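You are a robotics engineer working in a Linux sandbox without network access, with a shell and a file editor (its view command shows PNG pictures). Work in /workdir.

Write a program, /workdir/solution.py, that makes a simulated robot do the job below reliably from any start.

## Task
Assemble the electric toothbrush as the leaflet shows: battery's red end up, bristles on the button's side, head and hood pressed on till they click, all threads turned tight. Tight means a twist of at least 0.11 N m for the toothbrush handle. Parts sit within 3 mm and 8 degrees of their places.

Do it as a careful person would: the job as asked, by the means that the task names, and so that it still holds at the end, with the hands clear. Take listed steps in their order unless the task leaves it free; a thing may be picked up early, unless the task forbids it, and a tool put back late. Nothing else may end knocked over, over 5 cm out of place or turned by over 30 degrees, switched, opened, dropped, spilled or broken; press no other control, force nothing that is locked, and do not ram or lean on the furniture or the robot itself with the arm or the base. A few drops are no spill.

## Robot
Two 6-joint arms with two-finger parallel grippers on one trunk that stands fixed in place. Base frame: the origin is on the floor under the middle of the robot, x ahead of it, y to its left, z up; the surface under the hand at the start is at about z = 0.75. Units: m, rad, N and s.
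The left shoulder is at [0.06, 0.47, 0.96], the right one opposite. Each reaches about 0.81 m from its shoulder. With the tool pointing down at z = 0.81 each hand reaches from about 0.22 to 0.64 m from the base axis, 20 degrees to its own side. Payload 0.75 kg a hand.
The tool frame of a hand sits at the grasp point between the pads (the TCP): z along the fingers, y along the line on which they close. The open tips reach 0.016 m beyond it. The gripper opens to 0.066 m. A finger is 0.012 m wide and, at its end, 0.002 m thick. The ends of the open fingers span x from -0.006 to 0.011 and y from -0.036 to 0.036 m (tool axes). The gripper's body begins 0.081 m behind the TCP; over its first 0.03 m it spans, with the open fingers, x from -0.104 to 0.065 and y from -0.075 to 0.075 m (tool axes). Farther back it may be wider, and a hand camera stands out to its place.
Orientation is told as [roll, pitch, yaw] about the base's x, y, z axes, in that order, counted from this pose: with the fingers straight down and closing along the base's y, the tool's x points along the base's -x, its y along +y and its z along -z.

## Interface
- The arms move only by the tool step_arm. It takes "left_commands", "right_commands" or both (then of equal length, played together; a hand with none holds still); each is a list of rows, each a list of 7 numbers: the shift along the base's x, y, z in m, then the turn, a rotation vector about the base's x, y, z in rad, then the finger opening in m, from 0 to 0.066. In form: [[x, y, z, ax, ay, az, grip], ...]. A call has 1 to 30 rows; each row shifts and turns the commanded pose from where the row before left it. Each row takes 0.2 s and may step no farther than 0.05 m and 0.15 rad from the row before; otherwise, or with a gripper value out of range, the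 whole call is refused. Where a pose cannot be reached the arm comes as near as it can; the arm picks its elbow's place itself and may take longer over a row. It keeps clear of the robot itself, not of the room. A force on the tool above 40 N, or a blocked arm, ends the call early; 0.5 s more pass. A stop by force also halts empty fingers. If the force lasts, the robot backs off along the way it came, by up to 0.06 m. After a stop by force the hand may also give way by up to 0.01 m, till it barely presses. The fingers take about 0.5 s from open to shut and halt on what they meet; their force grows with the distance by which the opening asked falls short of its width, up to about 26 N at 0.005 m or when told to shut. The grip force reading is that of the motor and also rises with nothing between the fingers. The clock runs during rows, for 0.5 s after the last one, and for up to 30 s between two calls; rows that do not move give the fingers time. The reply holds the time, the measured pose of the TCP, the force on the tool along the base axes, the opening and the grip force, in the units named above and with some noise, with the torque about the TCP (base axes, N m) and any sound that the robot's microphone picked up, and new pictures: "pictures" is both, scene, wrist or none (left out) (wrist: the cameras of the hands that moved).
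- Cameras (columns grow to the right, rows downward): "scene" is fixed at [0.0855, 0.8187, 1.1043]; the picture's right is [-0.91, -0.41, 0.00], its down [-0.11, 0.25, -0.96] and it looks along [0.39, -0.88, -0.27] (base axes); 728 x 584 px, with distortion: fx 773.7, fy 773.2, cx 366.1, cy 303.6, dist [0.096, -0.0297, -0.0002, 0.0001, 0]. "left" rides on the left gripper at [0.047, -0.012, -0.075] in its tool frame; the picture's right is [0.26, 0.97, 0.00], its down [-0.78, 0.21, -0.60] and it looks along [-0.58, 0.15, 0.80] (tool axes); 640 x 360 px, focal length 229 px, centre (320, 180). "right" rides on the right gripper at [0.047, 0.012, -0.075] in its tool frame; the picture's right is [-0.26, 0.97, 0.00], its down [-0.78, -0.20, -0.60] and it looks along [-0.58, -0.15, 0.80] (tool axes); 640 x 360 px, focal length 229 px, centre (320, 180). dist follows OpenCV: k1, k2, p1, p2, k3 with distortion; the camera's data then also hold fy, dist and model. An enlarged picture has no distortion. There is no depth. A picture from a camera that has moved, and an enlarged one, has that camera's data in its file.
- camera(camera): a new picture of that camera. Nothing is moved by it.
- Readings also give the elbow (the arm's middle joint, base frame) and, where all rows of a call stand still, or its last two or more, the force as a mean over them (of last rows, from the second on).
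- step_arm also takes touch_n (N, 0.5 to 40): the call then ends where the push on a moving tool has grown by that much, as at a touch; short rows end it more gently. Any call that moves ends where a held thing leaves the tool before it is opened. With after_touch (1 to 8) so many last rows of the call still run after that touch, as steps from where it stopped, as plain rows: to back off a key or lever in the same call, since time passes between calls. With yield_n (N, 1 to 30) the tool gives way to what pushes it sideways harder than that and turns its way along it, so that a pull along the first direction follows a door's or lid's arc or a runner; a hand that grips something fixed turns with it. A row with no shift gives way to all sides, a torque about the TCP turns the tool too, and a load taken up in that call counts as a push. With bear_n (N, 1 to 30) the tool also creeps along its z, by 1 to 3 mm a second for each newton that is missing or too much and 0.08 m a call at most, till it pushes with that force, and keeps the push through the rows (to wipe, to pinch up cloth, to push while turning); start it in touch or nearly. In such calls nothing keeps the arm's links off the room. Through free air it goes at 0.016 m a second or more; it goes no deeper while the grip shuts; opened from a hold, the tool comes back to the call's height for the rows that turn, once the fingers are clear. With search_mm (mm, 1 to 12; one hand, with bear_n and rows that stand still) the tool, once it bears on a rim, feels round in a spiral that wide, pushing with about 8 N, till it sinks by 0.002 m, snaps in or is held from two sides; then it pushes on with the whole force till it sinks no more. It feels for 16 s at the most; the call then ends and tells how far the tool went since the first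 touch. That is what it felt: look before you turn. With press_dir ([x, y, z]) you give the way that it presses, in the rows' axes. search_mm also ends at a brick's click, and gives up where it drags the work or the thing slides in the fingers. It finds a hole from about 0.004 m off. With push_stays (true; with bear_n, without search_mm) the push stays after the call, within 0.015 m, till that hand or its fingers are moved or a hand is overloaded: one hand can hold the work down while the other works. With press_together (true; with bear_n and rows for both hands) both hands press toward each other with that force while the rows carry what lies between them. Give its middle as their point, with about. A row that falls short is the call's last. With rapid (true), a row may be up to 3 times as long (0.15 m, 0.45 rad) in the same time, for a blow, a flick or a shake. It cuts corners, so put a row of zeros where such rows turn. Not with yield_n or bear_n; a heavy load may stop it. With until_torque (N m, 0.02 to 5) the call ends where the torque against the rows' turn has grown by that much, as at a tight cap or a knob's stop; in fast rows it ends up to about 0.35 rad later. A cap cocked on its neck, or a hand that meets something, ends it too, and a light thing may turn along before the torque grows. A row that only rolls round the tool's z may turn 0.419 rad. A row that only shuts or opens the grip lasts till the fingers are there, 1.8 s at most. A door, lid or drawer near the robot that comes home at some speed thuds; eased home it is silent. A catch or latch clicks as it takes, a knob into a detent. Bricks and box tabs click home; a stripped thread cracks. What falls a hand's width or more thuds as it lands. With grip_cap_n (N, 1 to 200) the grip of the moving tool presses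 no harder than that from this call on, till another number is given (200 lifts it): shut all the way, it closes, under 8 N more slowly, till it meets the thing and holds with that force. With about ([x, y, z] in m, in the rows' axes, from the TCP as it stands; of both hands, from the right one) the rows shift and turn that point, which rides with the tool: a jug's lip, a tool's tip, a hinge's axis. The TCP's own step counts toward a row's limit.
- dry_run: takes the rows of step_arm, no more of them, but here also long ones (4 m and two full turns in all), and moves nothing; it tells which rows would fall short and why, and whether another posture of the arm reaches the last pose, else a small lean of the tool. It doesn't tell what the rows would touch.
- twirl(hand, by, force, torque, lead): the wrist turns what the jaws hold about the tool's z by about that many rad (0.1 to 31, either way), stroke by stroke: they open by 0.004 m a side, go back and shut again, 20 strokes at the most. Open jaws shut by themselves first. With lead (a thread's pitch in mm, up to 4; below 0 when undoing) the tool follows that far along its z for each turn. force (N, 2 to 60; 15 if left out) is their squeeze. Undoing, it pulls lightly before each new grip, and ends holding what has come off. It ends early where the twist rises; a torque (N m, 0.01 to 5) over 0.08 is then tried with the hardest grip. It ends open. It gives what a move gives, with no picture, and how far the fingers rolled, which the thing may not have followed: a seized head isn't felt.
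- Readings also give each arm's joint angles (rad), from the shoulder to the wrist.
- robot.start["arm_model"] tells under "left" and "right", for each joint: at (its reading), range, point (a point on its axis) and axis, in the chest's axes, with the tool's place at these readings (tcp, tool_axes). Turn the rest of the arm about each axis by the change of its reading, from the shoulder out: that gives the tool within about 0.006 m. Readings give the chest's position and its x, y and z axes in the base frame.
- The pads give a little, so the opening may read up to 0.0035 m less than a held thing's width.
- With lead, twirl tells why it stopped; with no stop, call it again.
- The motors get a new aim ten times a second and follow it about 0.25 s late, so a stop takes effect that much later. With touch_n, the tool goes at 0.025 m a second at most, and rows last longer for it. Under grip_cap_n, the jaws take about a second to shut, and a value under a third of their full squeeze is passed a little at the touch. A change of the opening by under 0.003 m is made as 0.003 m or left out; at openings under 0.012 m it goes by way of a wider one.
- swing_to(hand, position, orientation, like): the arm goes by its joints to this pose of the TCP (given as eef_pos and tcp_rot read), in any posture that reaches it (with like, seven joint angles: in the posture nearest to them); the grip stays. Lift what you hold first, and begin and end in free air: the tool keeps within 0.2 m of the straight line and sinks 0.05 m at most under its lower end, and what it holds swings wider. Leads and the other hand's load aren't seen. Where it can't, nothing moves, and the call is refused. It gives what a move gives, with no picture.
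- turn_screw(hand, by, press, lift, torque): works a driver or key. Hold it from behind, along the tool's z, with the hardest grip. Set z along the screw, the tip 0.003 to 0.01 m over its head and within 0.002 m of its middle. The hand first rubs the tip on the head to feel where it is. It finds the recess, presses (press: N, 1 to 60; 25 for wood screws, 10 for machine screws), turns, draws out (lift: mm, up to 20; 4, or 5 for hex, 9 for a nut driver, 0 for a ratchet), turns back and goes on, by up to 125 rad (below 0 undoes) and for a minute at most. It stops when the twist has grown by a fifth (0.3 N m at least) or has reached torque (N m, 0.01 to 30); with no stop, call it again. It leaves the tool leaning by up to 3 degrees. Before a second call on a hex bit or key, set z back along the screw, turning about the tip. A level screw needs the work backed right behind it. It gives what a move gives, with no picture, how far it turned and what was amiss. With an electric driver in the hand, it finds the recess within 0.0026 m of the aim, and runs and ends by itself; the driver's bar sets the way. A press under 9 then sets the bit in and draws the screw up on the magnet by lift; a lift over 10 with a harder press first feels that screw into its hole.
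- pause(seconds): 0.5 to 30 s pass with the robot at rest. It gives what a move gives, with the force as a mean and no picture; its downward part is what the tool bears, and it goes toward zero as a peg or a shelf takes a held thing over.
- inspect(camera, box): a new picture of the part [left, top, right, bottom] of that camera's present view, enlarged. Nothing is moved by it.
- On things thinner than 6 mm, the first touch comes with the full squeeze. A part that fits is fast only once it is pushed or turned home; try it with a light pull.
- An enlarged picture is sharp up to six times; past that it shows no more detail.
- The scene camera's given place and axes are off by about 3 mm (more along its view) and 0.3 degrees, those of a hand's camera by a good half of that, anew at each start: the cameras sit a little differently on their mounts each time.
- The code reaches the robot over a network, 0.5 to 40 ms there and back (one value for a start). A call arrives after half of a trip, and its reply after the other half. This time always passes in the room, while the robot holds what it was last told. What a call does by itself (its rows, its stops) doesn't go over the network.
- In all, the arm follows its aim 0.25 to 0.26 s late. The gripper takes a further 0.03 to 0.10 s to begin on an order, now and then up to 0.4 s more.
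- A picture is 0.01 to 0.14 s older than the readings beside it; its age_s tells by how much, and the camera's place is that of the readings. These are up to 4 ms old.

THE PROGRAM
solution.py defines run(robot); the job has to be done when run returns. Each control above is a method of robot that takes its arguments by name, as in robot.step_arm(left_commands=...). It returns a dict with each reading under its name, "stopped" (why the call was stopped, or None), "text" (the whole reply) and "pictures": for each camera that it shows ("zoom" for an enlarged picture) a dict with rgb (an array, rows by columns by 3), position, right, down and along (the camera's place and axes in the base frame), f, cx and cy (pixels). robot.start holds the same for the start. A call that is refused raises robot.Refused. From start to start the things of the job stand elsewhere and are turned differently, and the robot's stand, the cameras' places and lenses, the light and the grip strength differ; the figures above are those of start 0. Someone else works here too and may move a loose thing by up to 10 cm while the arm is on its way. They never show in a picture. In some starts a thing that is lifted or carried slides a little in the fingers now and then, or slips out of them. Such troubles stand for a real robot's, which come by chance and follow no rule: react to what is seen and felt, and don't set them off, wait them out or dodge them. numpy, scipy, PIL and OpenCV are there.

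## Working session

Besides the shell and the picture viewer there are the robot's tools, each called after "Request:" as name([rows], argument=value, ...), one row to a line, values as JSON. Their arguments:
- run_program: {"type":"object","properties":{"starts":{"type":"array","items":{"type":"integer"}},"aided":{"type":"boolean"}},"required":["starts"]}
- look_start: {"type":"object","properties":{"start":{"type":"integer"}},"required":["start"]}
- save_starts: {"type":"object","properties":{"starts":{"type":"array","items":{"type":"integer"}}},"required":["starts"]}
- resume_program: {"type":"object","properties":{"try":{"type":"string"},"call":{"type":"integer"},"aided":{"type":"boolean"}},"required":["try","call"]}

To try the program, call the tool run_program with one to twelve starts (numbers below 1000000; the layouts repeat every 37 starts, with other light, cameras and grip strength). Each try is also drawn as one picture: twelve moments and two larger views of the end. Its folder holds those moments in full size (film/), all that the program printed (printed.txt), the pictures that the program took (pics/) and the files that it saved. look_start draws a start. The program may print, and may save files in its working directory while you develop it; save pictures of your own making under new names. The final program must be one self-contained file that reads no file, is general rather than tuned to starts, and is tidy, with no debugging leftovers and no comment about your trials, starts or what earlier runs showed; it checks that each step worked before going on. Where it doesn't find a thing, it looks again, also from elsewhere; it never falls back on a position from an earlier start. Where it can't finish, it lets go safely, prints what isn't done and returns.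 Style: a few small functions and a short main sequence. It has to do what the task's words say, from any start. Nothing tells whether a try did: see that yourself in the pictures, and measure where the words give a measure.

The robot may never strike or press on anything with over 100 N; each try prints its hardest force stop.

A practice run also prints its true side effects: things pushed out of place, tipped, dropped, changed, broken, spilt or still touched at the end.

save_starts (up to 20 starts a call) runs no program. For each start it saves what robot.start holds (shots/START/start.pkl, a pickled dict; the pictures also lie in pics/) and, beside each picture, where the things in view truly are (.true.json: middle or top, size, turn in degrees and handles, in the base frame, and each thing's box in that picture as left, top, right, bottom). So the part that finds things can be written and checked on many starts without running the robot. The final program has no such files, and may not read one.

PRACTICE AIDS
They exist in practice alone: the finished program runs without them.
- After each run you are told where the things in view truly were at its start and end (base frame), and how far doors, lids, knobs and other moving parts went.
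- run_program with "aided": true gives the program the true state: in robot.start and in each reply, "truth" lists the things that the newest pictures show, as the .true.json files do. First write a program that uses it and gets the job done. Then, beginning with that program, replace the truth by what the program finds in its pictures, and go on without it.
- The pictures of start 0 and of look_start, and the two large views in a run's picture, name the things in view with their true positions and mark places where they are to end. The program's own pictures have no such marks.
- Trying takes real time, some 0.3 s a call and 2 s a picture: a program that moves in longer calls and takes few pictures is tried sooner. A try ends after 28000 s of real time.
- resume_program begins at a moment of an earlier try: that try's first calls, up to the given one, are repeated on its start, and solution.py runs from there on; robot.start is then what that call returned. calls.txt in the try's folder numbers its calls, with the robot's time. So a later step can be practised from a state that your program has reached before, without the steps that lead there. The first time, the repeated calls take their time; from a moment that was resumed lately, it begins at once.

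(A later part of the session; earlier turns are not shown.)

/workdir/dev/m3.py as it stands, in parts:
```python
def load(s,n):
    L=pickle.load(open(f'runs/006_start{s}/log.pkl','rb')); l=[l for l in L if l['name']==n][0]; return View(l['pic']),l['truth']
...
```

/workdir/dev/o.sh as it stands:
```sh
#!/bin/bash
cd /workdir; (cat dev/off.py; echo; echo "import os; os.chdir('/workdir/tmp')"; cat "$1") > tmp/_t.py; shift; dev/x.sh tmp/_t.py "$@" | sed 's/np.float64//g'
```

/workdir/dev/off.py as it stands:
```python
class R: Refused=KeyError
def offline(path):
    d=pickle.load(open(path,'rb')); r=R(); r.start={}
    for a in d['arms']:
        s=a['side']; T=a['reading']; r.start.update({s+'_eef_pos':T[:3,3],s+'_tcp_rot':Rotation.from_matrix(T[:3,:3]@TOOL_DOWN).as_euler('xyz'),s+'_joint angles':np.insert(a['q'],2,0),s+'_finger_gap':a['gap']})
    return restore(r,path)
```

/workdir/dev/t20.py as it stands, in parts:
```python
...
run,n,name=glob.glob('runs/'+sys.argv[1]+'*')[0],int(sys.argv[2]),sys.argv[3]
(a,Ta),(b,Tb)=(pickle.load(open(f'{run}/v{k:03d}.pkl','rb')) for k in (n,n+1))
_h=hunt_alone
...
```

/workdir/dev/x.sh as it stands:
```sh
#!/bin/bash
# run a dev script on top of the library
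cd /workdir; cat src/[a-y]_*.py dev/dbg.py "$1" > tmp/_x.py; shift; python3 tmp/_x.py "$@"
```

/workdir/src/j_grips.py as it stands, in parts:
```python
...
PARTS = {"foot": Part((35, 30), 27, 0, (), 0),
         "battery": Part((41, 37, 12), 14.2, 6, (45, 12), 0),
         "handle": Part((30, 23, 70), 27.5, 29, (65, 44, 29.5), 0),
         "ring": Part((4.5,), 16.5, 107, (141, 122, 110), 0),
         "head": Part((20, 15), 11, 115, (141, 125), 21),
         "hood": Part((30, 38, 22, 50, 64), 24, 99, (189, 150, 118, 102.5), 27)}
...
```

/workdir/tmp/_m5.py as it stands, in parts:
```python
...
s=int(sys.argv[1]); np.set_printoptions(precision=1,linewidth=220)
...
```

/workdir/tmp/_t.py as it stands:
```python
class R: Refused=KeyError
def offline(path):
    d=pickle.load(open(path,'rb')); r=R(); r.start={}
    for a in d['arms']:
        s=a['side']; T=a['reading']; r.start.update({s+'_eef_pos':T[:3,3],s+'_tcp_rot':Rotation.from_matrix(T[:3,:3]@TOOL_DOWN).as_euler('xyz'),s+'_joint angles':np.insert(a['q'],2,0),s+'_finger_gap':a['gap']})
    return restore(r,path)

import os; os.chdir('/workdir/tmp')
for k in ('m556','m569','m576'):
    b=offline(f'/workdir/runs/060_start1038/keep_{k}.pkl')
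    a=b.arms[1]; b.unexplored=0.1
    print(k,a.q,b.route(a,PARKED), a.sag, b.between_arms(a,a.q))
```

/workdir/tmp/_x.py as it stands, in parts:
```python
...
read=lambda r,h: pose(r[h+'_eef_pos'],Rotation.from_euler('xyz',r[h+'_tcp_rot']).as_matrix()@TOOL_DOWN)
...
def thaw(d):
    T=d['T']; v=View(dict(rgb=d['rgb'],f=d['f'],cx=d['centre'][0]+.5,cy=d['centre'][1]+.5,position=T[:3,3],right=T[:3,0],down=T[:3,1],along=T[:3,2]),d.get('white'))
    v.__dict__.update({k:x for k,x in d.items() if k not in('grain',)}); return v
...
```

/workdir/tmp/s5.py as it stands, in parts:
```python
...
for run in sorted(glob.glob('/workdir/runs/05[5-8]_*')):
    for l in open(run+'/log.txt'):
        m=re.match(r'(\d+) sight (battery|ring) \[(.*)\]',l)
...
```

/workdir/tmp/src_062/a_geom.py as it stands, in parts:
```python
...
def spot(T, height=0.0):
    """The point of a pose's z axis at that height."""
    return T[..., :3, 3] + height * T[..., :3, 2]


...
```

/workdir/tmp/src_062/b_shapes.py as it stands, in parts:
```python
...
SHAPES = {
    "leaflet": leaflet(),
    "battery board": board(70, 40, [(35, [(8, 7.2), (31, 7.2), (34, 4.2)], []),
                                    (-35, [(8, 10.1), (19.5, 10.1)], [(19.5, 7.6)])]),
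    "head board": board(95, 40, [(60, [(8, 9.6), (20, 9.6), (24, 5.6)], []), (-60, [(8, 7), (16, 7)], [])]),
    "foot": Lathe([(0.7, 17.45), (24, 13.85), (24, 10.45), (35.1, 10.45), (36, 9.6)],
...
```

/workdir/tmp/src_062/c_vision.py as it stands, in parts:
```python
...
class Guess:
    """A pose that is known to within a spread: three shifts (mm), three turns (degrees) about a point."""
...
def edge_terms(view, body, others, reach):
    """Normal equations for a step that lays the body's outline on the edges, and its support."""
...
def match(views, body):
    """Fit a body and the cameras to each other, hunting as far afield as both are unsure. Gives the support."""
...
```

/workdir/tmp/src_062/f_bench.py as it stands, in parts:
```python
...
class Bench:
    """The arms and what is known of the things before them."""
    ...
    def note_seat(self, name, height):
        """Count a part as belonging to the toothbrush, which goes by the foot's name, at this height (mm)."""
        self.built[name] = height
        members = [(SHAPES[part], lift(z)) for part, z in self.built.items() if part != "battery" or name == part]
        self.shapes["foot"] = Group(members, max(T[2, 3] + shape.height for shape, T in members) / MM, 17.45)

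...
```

View /workdir/tmp/a.png

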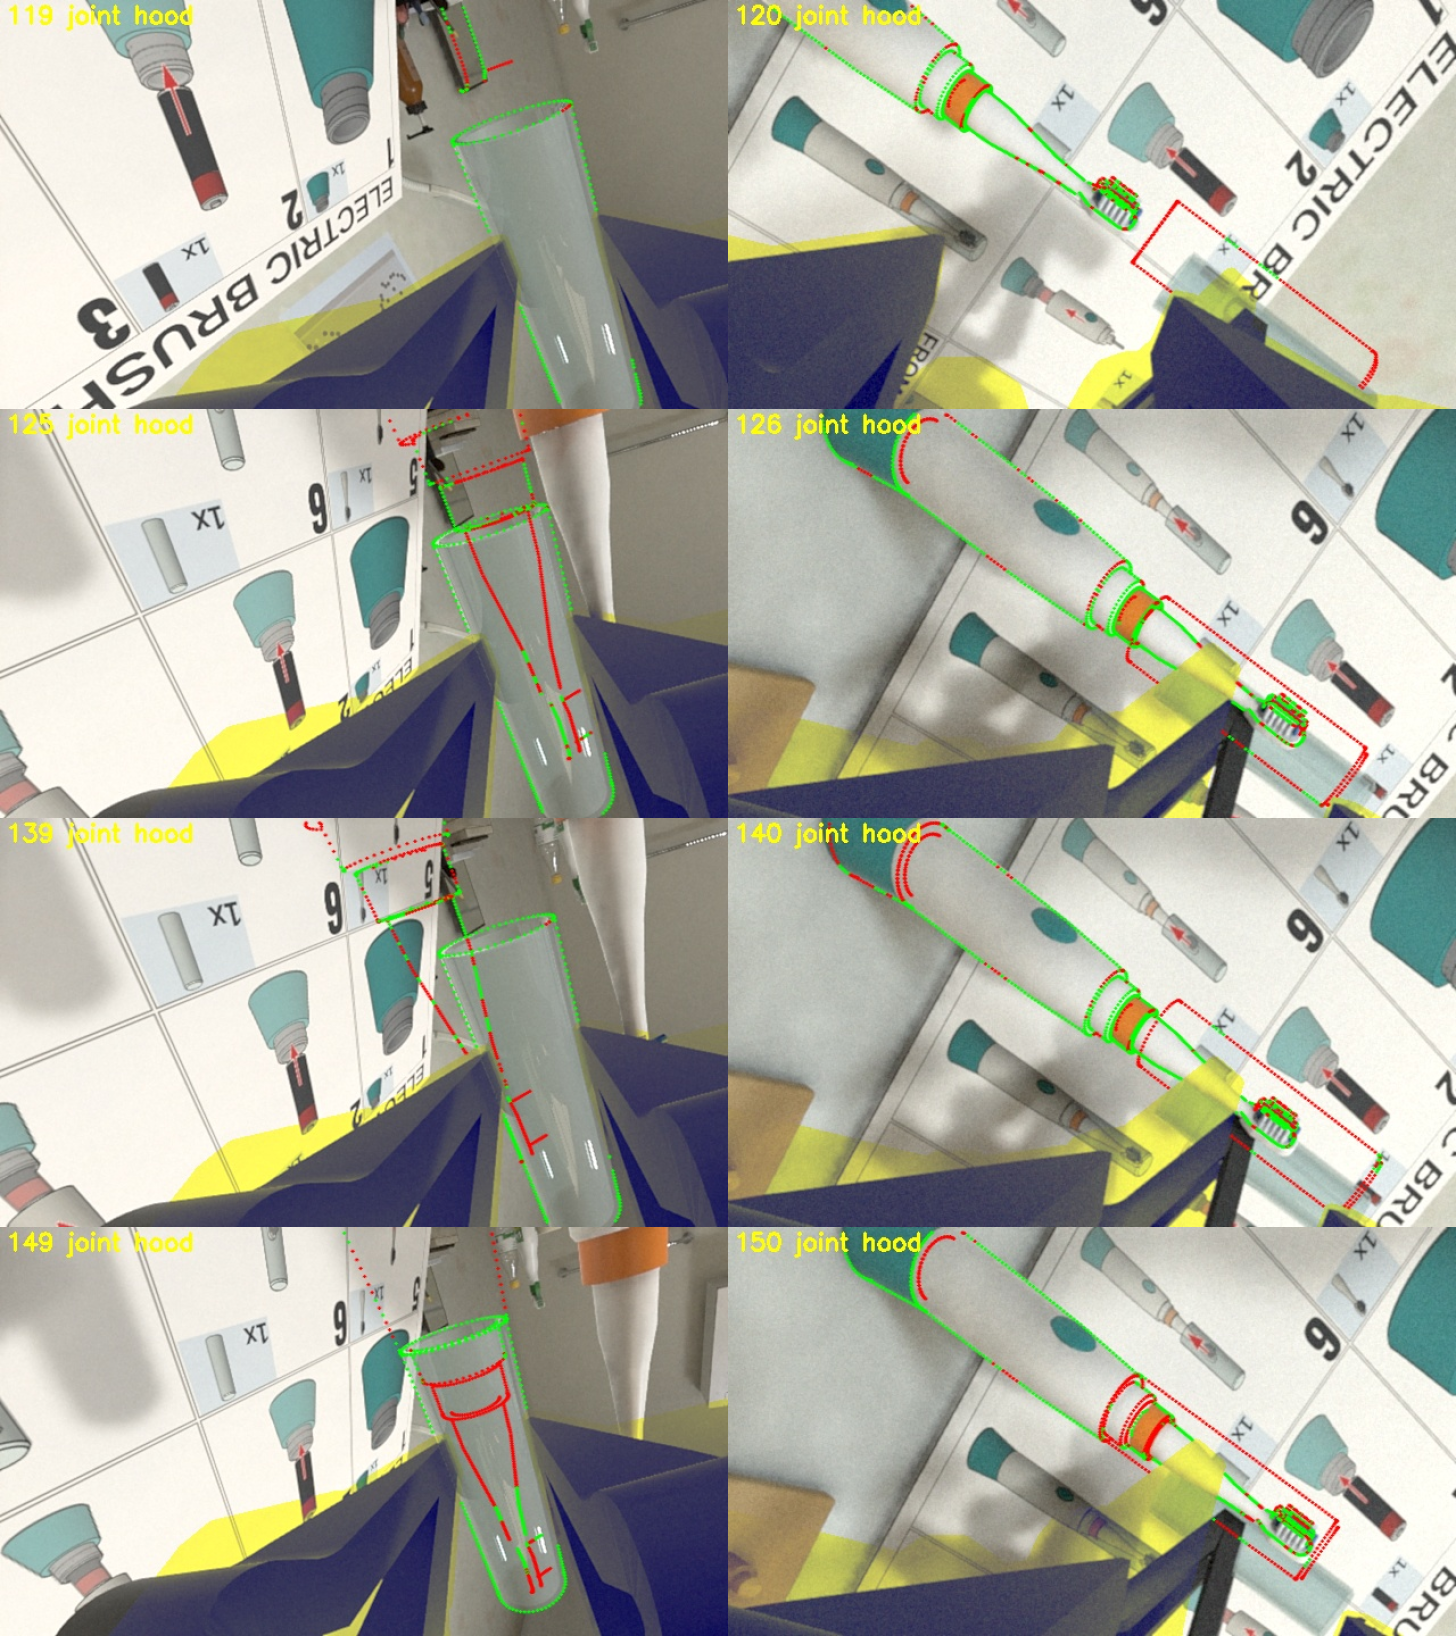

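```bash
cd /workdir && cat > tmp/t2.py <<'E'
import glob,re,collections,types
rows=[]
order=['battery','handle','ring','head','hood']
def stack(name):
    b=types.SimpleNamespace(built={'foot':0},shapes=dict(SHAPES))
    for n in order[:order.index(name)]: Bench.note_seat(b,n,24 if n=='handle' else PARTS[n].seat)
    if name=='handle': Bench.note_seat(b,'foot',0)
    return b.shapes['foot']
S={n:stack(n) for n in order}
for run in sorted(glob.glob('/workdir/runs/05[6-9]_*')+glob.glob('/workdir/runs/06*')):
    try: L=open(run+'/log.txt').read().split('\n')
    except: continue
    for l in L:
        m=re.match(r'(\d+) joint (\w+) .*off=\[(.*?)\]',l)
        if not m: continue
        n,name=int(m[1]),m[2]; out=[]
        for k in (n-1,n):
            d,B=pickle.load(open(f'{run}/v{k:03d}.pkl','rb')); v=thaw(d)
            bodies=[Guess(B[0][0],spot(B[0][0]),1,SHAPES[name]),Guess(B[1][0],spot(B[1][0]),1,S[name])]
            for i in (0,1): out+=list(edge_terms(v,bodies[i],[bodies[1-i]],2)[2])
        rows.append((run[-13:],n,name,float(m[3].split(',')[2]),*out))
pickle.dump(rows,open('/workdir/tmp/jrows.pkl','wb')); print(len(rows))
E
time dev/o.sh tmp/t2.py; cat > tmp/t3.py <<'E'
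import pickle,numpy as np
R=pickle.load(open('/workdir/tmp/jrows.pkl','rb'))
for name in ['battery','handle','ring','head','hood']:
    r=[x for x in R if x[2]==name]; A=np.array([x[4:] for x in r],float).reshape(-1,4,2); s=A[...,0]/(A[...,1]+25)
    print(name,len(r),'p1/p5/p50 own-part own-base other-part other-base\n',np.percentile(s,[1,5,50],axis=0).round(2))
    link=np.maximum(s[:,:2].min(1),s[:,2:].min(1))
    for k in np.argsort(link)[:26 if name=='hood' else 7]: print('   ',r[k][:4],s[k].round(2),A[k,:,1].astype(int))
E
python3 tmp/t3.py
```

```text
934
battery 136 p1/p5/p50 own-part own-base other-part other-base
 [[0.29 0.   0.11 0.43]
 [0.39 0.15 0.3  0.51]
 [0.53 0.63 0.55 0.62]]
    ('057_start1028', 16, 'battery', 12.1) [0.33 0.73 0.26 0.78] [ 50 237  19 262]
    ('058_start1031', 19, 'battery', 11.8) [0.39 0.63 0.34 0.56] [ 53 227  52 260]
    ('057_start1023', 18, 'battery', 11.5) [0.4  0.74 0.25 0.69] [ 45 256  14 259]
    ('063_start1038', 21, 'battery', 12.2) [0.41 0.72 0.35 0.71] [ 56 250  31 261]
    ('059_start1061', 22, 'battery', 12.8) [0.42 0.59 0.42 0.57] [ 49 218 120 260]
    ('059_start1058', 16, 'battery', 11.6) [0.45 0.62 0.41 0.68] [ 50 191  28 260]
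    ('063_start1045', 47, 'battery', 11.8) [0.37 0.52 0.45 0.68] [ 49 206  56 263]
handle 285 p1/p5/p50 own-part own-base other-part other-base
 [[0.4  0.   0.33 0.41]
 [0.43 0.   0.36 0.44]
 [0.53 0.56 0.52 0.57]]
    ('059_start1053', 28, 'handle', 64.5) [0.53 0.19 0.33 0.53] [133  49 151 289]
    ('060_start1036', 32, 'handle', 83.7) [0.51 0.   0.33 0.53] [139   0 173 287]
    ('059_start1055', 38, 'handle', 64.6) [0.53 0.   0.33 0.44] [156   0 136 258]
    ('059_start1053', 24, 'handle', 84.9) [0.52 0.   0.34 0.54] [130   0 141 289]
    ('059_start1055', 36, 'handle', 66.5) [0.54 0.   0.36 0.43] [145   0 124 258]
    ('059_start1055', 40, 'handle', 65.7) [0.52 0.   0.36 0.43] [155   0 124 261]
    ('058_start1035', 22, 'handle', 84.5) [0.53 0.   0.36 0.55] [137   0 157 291]
ring 154 p1/p5/p50 own-part own-base other-part other-base
 [[0.51 0.4  0.14 0.29]
 [0.55 0.46 0.23 0.33]
 [0.64 0.6  0.44 0.48]]
    ('059_start1034', 59, 'ring', 122.3) [0.58 0.4  0.54 0.42] [113 224  70 202]
    ('059_start1034', 61, 'ring', 110.3) [0.52 0.4  0.53 0.43] [100 193  96 188]
    ('057_start1025', 61, 'ring', 121.2) [0.59 0.44 0.3  0.54] [ 92 213 162 210]
    ('058_start1033', 54, 'ring', 122.8) [0.63 0.45 0.35 0.48] [109 222  77 191]
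    ('063_start1045', 85, 'ring', 110.6) [0.47 0.42 0.5  0.46] [ 95 216  91 226]
    ('057_start1026', 57, 'ring', 143.4) [0.56 0.46 0.42 0.45] [ 86 247  86 183]
    ('063_start1045', 81, 'ring', 142.6) [0.54 0.43 0.56 0.46] [107 251  81 221]
head 131 p1/p5/p50 own-part own-base other-part other-base
 [[0.41 0.48 0.2  0.43]
 [0.45 0.5  0.35 0.45]
 [0.57 0.61 0.51 0.54]]
    ('057_start1024', 86, 'head', 159.2) [0.4  0.55 0.37 0.49] [267 390 101 525]
    ('063_start1042', 65, 'head', 152.5) [0.41 0.64 0.18 0.54] [365 282 148 449]
    ('057_start1024', 88, 'head', 142.7) [0.41 0.57 0.43 0.51] [259 389  92 515]
    ('063_start1042', 67, 'head', 142.7) [0.44 0.58 0.22 0.58] [352 106 124 432]
    ('059_start1034', 76, 'head', 140.8) [0.45 0.48 0.37 0.51] [338 453  65 494]
    ('058_start1032', 72, 'head', 166.5) [0.46 0.53 0.37 0.45] [345 374  74 419]
    ('063_start1042', 69, 'head', 142.4) [0.46 0.62 0.45 0.57] [357  98 118 432]
hood 228 p1/p5/p50 own-part own-base other-part other-base
 [[0.3  0.   0.04 0.39]
 [0.34 0.   0.05 0.42]
 [0.5  0.45 0.52 0.56]]
    ('063_start1045', 136, 'hood', 149.8) [0.55 0.09 0.07 0.39] [119  65 140 556]
    ('063_start1045', 122, 'hood', 149.5) [0.54 0.1  0.07 0.39] [118  65 139 539]
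    ('063_start1045', 124, 'hood', 120.9) [0.6  0.12 0.05 0.42] [113 209 163 687]
    ('063_start1045', 146, 'hood', 149.7) [0.58 0.13 0.09 0.4 ] [120  63 139 555]
    ('063_start1045', 126, 'hood', 115.7) [0.61 0.16 0.07 0.43] [124 216 180 444]
    ('063_start1045', 148, 'hood', 114.4) [0.59 0.19 0.05 0.38] [119 183 186 446]
    ('063_start1045', 112, 'hood', 197.7) [0.54 0.22 0.05 0.42] [123  40 137 748]
    ('063_start1045', 128, 'hood', 198.7) [0.54 0.25 0.05 0.45] [126  10 124 717]
    ('063_start1045', 116, 'hood', 186.8) [0.55 0.25 0.04 0.39] [123  63 150 725]
    ('063_start1038', 82, 'hood', 198.0) [0.47 0.23 0.26 0.6 ] [114  30 140 578]
    ('063_start1045', 144, 'hood', 186.4) [0.57 0.26 0.04 0.4 ] [126  61 148 711]
    ('063_start1045', 142, 'hood', 197.2) [0.55 0.27 0.04 0.41] [126  34 128 709]
    ('063_start1045', 130, 'hood', 187.5) [0.5  0.27 0.03 0.43] [127  59 143 733]
    ('063_start1045', 140, 'hood', 123.5) [0.57 0.27 0.06 0.35] [110 317 167 568]
    ('059_start1058', 84, 'hood', 203.7) [0.52 0.   0.27 0.53] [107   0  47 670]
    ('063_start1045', 120, 'hood', 186.8) [0.54 0.27 0.03 0.41] [124  61 150 727]
    ('063_start1045', 132, 'hood', 187.7) [0.52 0.28 0.04 0.43] [123  59 141 731]
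    ('063_start1045', 134, 'hood', 187.1) [0.52 0.29 0.04 0.44] [124  61 142 711]
    ('063_start1045', 118, 'hood', 187.1) [0.54 0.29 0.04 0.4 ] [123  61 146 725]
    ('063_start1045', 114, 'hood', 186.2) [0.54 0.3  0.05 0.41] [122  65 124 727]
    ('063_start1045', 154, 'hood', 108.1) [0.31 0.48 0.13 0.56] [186 452 138 416]
    ('063_start1045', 138, 'hood', 131.8) [0.6  0.32 0.05 0.44] [118 144 148 579]
    ('063_start1045', 150, 'hood', 99.0) [0.61 0.34 0.04 0.36] [121  75 185 283]
    ('059_start1031', 79, 'hood', 217.8) [0.4  0.   0.35 0.53] [117   0 100 722]
    ('059_start1034', 94, 'hood', 99.0) [0.33 0.38 0.36 0.51] [196  62 224 374]
    ('063_start1045', 168, 'hood', 209.2) [0.45 0.   0.36 0.56] [109   0 138 620]
real	1m7.179s
user	0m48.203s
sys	0m10.039s
```

```bash
cd /workdir && cat > tmp/t3.py <<'E'
import pickle,numpy as np
R=pickle.load(open('/workdir/tmp/jrows.pkl','rb'))
A=np.array([x[4:] for x in R],float).reshape(-1,4,2); s=A[...,0]/(A[...,1]+25)
link=2*s[:,2]+s[:,1]
for k in np.argsort(link)[:50]: print('   ',R[k][:4],link[k].round(2),s[k].round(2),A[k,:,1].astype(int))
E
python3 tmp/t3.py; dev/show.sh 063_start1045 2 110 111 112 113; cat src/i_parts.py | sed -n 1,160p
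```

```text
    ('063_start1045', 124, 'hood', 120.9) 0.22 [0.6  0.12 0.05 0.42] [113 209 163 687]
    ('063_start1045', 136, 'hood', 149.8) 0.23 [0.55 0.09 0.07 0.39] [119  65 140 556]
    ('063_start1045', 122, 'hood', 149.5) 0.24 [0.54 0.1  0.07 0.39] [118  65 139 539]
    ('063_start1045', 148, 'hood', 114.4) 0.28 [0.59 0.19 0.05 0.38] [119 183 186 446]
    ('063_start1045', 126, 'hood', 115.7) 0.3 [0.61 0.16 0.07 0.43] [124 216 180 444]
    ('063_start1045', 112, 'hood', 197.7) 0.31 [0.54 0.22 0.05 0.42] [123  40 137 748]
    ('063_start1045', 146, 'hood', 149.7) 0.32 [0.58 0.13 0.09 0.4 ] [120  63 139 555]
    ('063_start1045', 116, 'hood', 186.8) 0.32 [0.55 0.25 0.04 0.39] [123  63 150 725]
    ('063_start1045', 130, 'hood', 187.5) 0.33 [0.5  0.27 0.03 0.43] [127  59 143 733]
    ('063_start1045', 120, 'hood', 186.8) 0.34 [0.54 0.27 0.03 0.41] [124  61 150 727]
    ('063_start1045', 128, 'hood', 198.7) 0.34 [0.54 0.25 0.05 0.45] [126  10 124 717]
    ('063_start1045', 144, 'hood', 186.4) 0.35 [0.57 0.26 0.04 0.4 ] [126  61 148 711]
    ('063_start1045', 142, 'hood', 197.2) 0.35 [0.55 0.27 0.04 0.41] [126  34 128 709]
    ('063_start1045', 132, 'hood', 187.7) 0.37 [0.52 0.28 0.04 0.43] [123  59 141 731]
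    ('063_start1045', 134, 'hood', 187.1) 0.38 [0.52 0.29 0.04 0.44] [124  61 142 711]
    ('063_start1045', 118, 'hood', 187.1) 0.38 [0.54 0.29 0.04 0.4 ] [123  61 146 725]
    ('063_start1045', 140, 'hood', 123.5) 0.4 [0.57 0.27 0.06 0.35] [110 317 167 568]
    ('063_start1045', 114, 'hood', 186.2) 0.41 [0.54 0.3  0.05 0.41] [122  65 124 727]
    ('063_start1045', 138, 'hood', 131.8) 0.42 [0.6  0.32 0.05 0.44] [118 144 148 579]
    ('063_start1045', 150, 'hood', 99.0) 0.43 [0.61 0.34 0.04 0.36] [121  75 185 283]
    ('059_start1058', 84, 'hood', 203.7) 0.54 [0.52 0.   0.27 0.53] [107   0  47 670]
    ('059_start1061', 52, 'ring', 162.3) 0.61 [0.54 0.61 0.   0.56] [109 331   0 215]
    ('060_start1036', 32, 'handle', 83.7) 0.66 [0.51 0.   0.33 0.53] [139   0 173 287]
    ('059_start1055', 38, 'handle', 64.6) 0.66 [0.53 0.   0.33 0.44] [156   0 136 258]
    ('059_start1053', 24, 'handle', 84.9) 0.68 [0.52 0.   0.34 0.54] [130   0 141 289]
    ('059_start1031', 79, 'hood', 217.8) 0.7 [0.4  0.   0.35 0.53] [117   0 100 722]
    ('059_start1055', 36, 'handle', 66.5) 0.71 [0.54 0.   0.36 0.43] [145   0 124 258]
    ('059_start1055', 40, 'handle', 65.7) 0.72 [0.52 0.   0.36 0.43] [155   0 124 261]
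    ('058_start1035', 22, 'handle', 84.5) 0.72 [0.53 0.   0.36 0.55] [137   0 157 291]
    ('063_start1045', 168, 'hood', 209.2) 0.73 [0.45 0.   0.36 0.56] [109   0 138 620]
    ('059_start1034', 29, 'handle', 86.4) 0.73 [0.44 0.   0.37 0.5 ] [144   0 132 289]
    ('063_start1045', 154, 'hood', 108.1) 0.74 [0.31 0.48 0.13 0.56] [186 452 138 416]
    ('063_start1038', 82, 'hood', 198.0) 0.75 [0.47 0.23 0.26 0.6 ] [114  30 140 578]
    ('059_start1034', 84, 'hood', 208.0) 0.76 [0.37 0.   0.38 0.45] [131   0  72 729]
    ('060_start1036', 58, 'ring', 122.8) 0.76 [0.63 0.56 0.1  0.44] [ 96 223   6 216]
    ('060_start1040', 28, 'handle', 64.6) 0.76 [0.53 0.   0.38 0.48] [144   0 158 287]
    ('058_start1032', 33, 'handle', 81.0) 0.8 [0.48 0.   0.4  0.51] [135   0 185 289]
    ('060_start1036', 34, 'handle', 65.9) 0.82 [0.5  0.   0.41 0.5 ] [137   0 174 287]
    ('058_start1035', 24, 'handle', 63.0) 0.82 [0.55 0.1  0.36 0.55] [136  28 168 291]
    ('060_start1040', 26, 'handle', 64.6) 0.84 [0.53 0.   0.42 0.49] [137   0 176 287]
    ('059_start1053', 18, 'battery', 12.0) 0.84 [0.5  0.64 0.1  0.68] [ 51 222  15 262]
    ('059_start1053', 28, 'handle', 64.5) 0.84 [0.53 0.19 0.33 0.53] [133  49 151 289]
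    ('059_start1058', 24, 'handle', 66.1) 0.85 [0.43 0.   0.43 0.56] [151   0 134 287]
    ('063_start1045', 55, 'handle', 65.0) 0.85 [0.43 0.04 0.4  0.52] [134  30 162 247]
    ('060_start1040', 18, 'battery', 11.4) 0.86 [0.52 0.72 0.07 0.67] [ 49 196  17 247]
    ('063_start1045', 57, 'handle', 64.5) 0.86 [0.45 0.02 0.42 0.53] [139  32 160 254]
    ('059_start1034', 33, 'handle', 63.4) 0.86 [0.44 0.09 0.39 0.5 ] [141  21 128 289]
    ('058_start1033', 77, 'hood', 211.4) 0.87 [0.51 0.   0.44 0.52] [135   0  67 708]
    ('058_start1030', 73, 'hood', 210.9) 0.88 [0.52 0.   0.44 0.61] [138   0 102 693]
    ('059_start1034', 31, 'handle', 63.9) 0.88 [0.44 0.15 0.37 0.5 ] [142  27 131 289]


# ------------------------------------------------------ keeping track of parts

FAINT, FAIR, CLEAR = 0.28, 0.33, 0.47


def end_for_end(name, T):
    """The pose at which the thick stretch of a part fills the same room the other way round."""
    return T @ pose(Z * (75 * MM if name == "handle" else SHAPES[name].height), spin(X, np.pi))


def blue_row(views, T):
    """How much bluer than the outer rows of a head at T its middle row of tufts looks, in the view that is best."""
    tips = place(T, np.array([(x, -8.45, 55 + z) for x in (0, -2.9, 2.9) for z in (-4.4, -2.2, 0, 2.2, 4.4)]) * MM)
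    contrasts = []
    for view in views:
        u, v, seen = view.pixels(view.project(tips))
        middle, *outer = (view.tone[v, u] @ (0, -0.77, -1) / view.tone[v, u, 0]).reshape(3, -1).mean(1)
        contrasts.append((middle - max(outer)) * seen[:5].all() * (angle(view.T[:3, 3] - tips[2], -T[:3, 1]) < 1.3))
    return max(contrasts, key=abs)


def respin(views, body):
    """Try the head at other spins, as its tufts also fit one row aside. Gives the support."""
    fits = []
    for T in spun(body.T, np.arange(-48, 49, 3) * DEG):
        trial = Guess(T, spot(T, 20 * MM), (0.6, 0.6, 1, 1, 1, 1), body.shape)
        support, = adjust(views, [trial], (5, 4, 3, 2.5, 2, 2), cameras=False)
        fits.append((support + 0.25 * blue_row(views, trial.T), support, trial.T))
    score, support, T = max(fits, key=lambda fit: fit[0])
    LOG('respin', '', [support, score - np.median([fit[0] for fit in fits]), blue_row(views, T)], by=rotvec((inv(body.T) @ T)[:3, :3])[2] / DEG)
    if score > np.median([fit[0] for fit in fits]) + 0.09:
        body.T = T
    return support


def note_pose(bench, name, T, views):
    """Note where a part is; one that lies is set on the ground, and the views that show it are shifted with it."""
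    drop = -Z * np.clip(gap_below(bench, name, T), -6 * MM, 6 * MM)
    LOG('drop', name, drop[2] * 1e3)
    bench.at[name] = moved(T, drop)
    for view in views:
        view.T = moved(view.T, drop)


def credence(bench, view, name, T):
    """How far a fit is borne out by the part's colours and by what it rests on, from 0.5 to 1."""
    if name == "foot":
        return 1
    colour, = likeness([view], name, T[None])
    if name == "battery":
        colour = min(colour, 8 * likeness([view], name, T[None], only=RED)[0])
    return min(0.5 + 1.25 * colour * possible(bench, name, T), 1)


def sight(bench, arm, name, needed=FAIR):
    """Fit a resting thing in an enlarged picture and note it, given the support needed. Gives that and the view."""
    view = bench.picture(arm, envelope(bench.shapes[name], bench.at[name]))
    if view is None:
        return 0, None
    fits = []
    for across_mm, tilt in ((3, 4), (2, 10), (7, 4)):
        view.T, body = view.expected, resting(bench, name, bench.at[name], across_mm, tilt)
        support = match([view], body)
        if name == "head":
            support = respin([view], body)
        fits.append((support * credence(bench, view, name, body.T), body.T, view.T))
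        if fits[-1][0] > CLEAR:
            break
    support, T, view.T = max(fits, key=lambda fit: fit[0])
    LOG('sight', name, view, [Guess(T, spot(T), 1, body.shape)], [fit[0] for fit in fits])
    if support > needed:
        note_pose(bench, name, T, [view])
    return support, view


def sight_both_ways(bench, arm, name):
    """Sight a part, and also the other way round if it is a handle or a battery that lies."""
    fits = [(*sight(bench, arm, name), bench.at[name])]
    if name in ("handle", "battery") and lies(bench.at[name]):
        bench.at[name] = end_for_end(name, bench.at[name])
        fits.append((*sight(bench, arm, name), bench.at[name]))
    support, view, bench.at[name] = max(fits, key=lambda fit: fit[0])
    return support, view


def find_open_end(bench, views):
    """Fit the hood both ways round and take the better. Gives by how much it is better."""
    T, fits = bench.at["hood"], []
    for U in (T, end_for_end("hood", T)):
        body = resting(bench, "hood", U, 2, 3)
        fits.append((np.mean([hunt([view], body, 1000) for view in views]), body))
    (worse, _), (better, body) = sorted(fits, key=lambda fit: fit[0])
    adjust(views, [body], (8, 6, 4, 3, 2, 2))
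    LOG('ends', 'hood', views[-1], [body], [better, worse])
    note_pose(bench, "hood", body.T, views)
    return better - worse


def look_round(bench, arm, name, count):
    """Sight a part from one side after another. Yields each support and view."""
    eyes = []

    def merit(d):
        novelty = np.min([angle(d, eye - spot(T)) for eye in eyes] + [0 * d[:, 0] + 0.8], 0)
        return 1.5 * norm(across(unit(d), T[:3, 2])) ** 2 + 2 * unit(d)[:, 2] * (not lies(T)) + 2 * novelty

    for _ in range(count):
        T = bench.at[name]
        bench.watch(arm, envelope(bench.shapes[name], T), 0.15, 0.23, merit, [name])
        eyes.append(spot(arm.T @ arm.mount))
        yield sight_both_ways(bench, arm, name)


def examine(bench, name):
    """Look closely at a loose part: again if it is unclear, or till the hood's ends are clear. Gives the support."""
    arm = min(bench.free_arms(), key=lambda arm: norm(arm.shoulder - spot(bench.at[name])))
    supports, views = [], []
    with contextlib.suppress(NoWay):
        for support, view in look_round(bench, arm, name, 5):
            supports, views = supports + [support], views + [view] * bool(support > FAIR)
            if name == "hood" and views and not at_home(bench, name, bench.at[name]):
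                if find_open_end(bench, views) * len(views) > 0.1 and len(views) > 1:
                    break
            elif support > CLEAR or len(supports) > 1:
                break
    return max(supports, default=FAIR + 0.01)


def search(bench, name, poses):
    """Examine these places till one clearly shows the part; else take the best, if it is fair. Gives the support."""
    best, found = FAIR, {}
    bench.at.pop(name, None)
    for bench.at[name] in poses:
        support, T = examine(bench, name), bench.at.pop(name)
        if support > best + 0.04 * len(found):
            best, found = support, {name: T}
        if best > CLEAR:
            break
    bench.at.update(found)
    return best


def find_parts(bench, names, views, last):
    """Find these loose parts in the views, then look at each. Till then, its likeliest place counts as taken."""
    likely = {name: places(bench, name, views, [last[name]] if name in last else []) for name in names}
    bench.at.update({name: poses[0] for name, poses in likely.items() if poses})
    bench.unexplored, sure = 0, []
    for name, poses in likely.items():
        taken = bench.group(sure).solids
        poses = [T for T in poses if distance(taken, spot(T, SHAPES[name].height / 2)) > 2 * MM]
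        if search(bench, name, poses) > CLEAR:
            sure.append(name)
```

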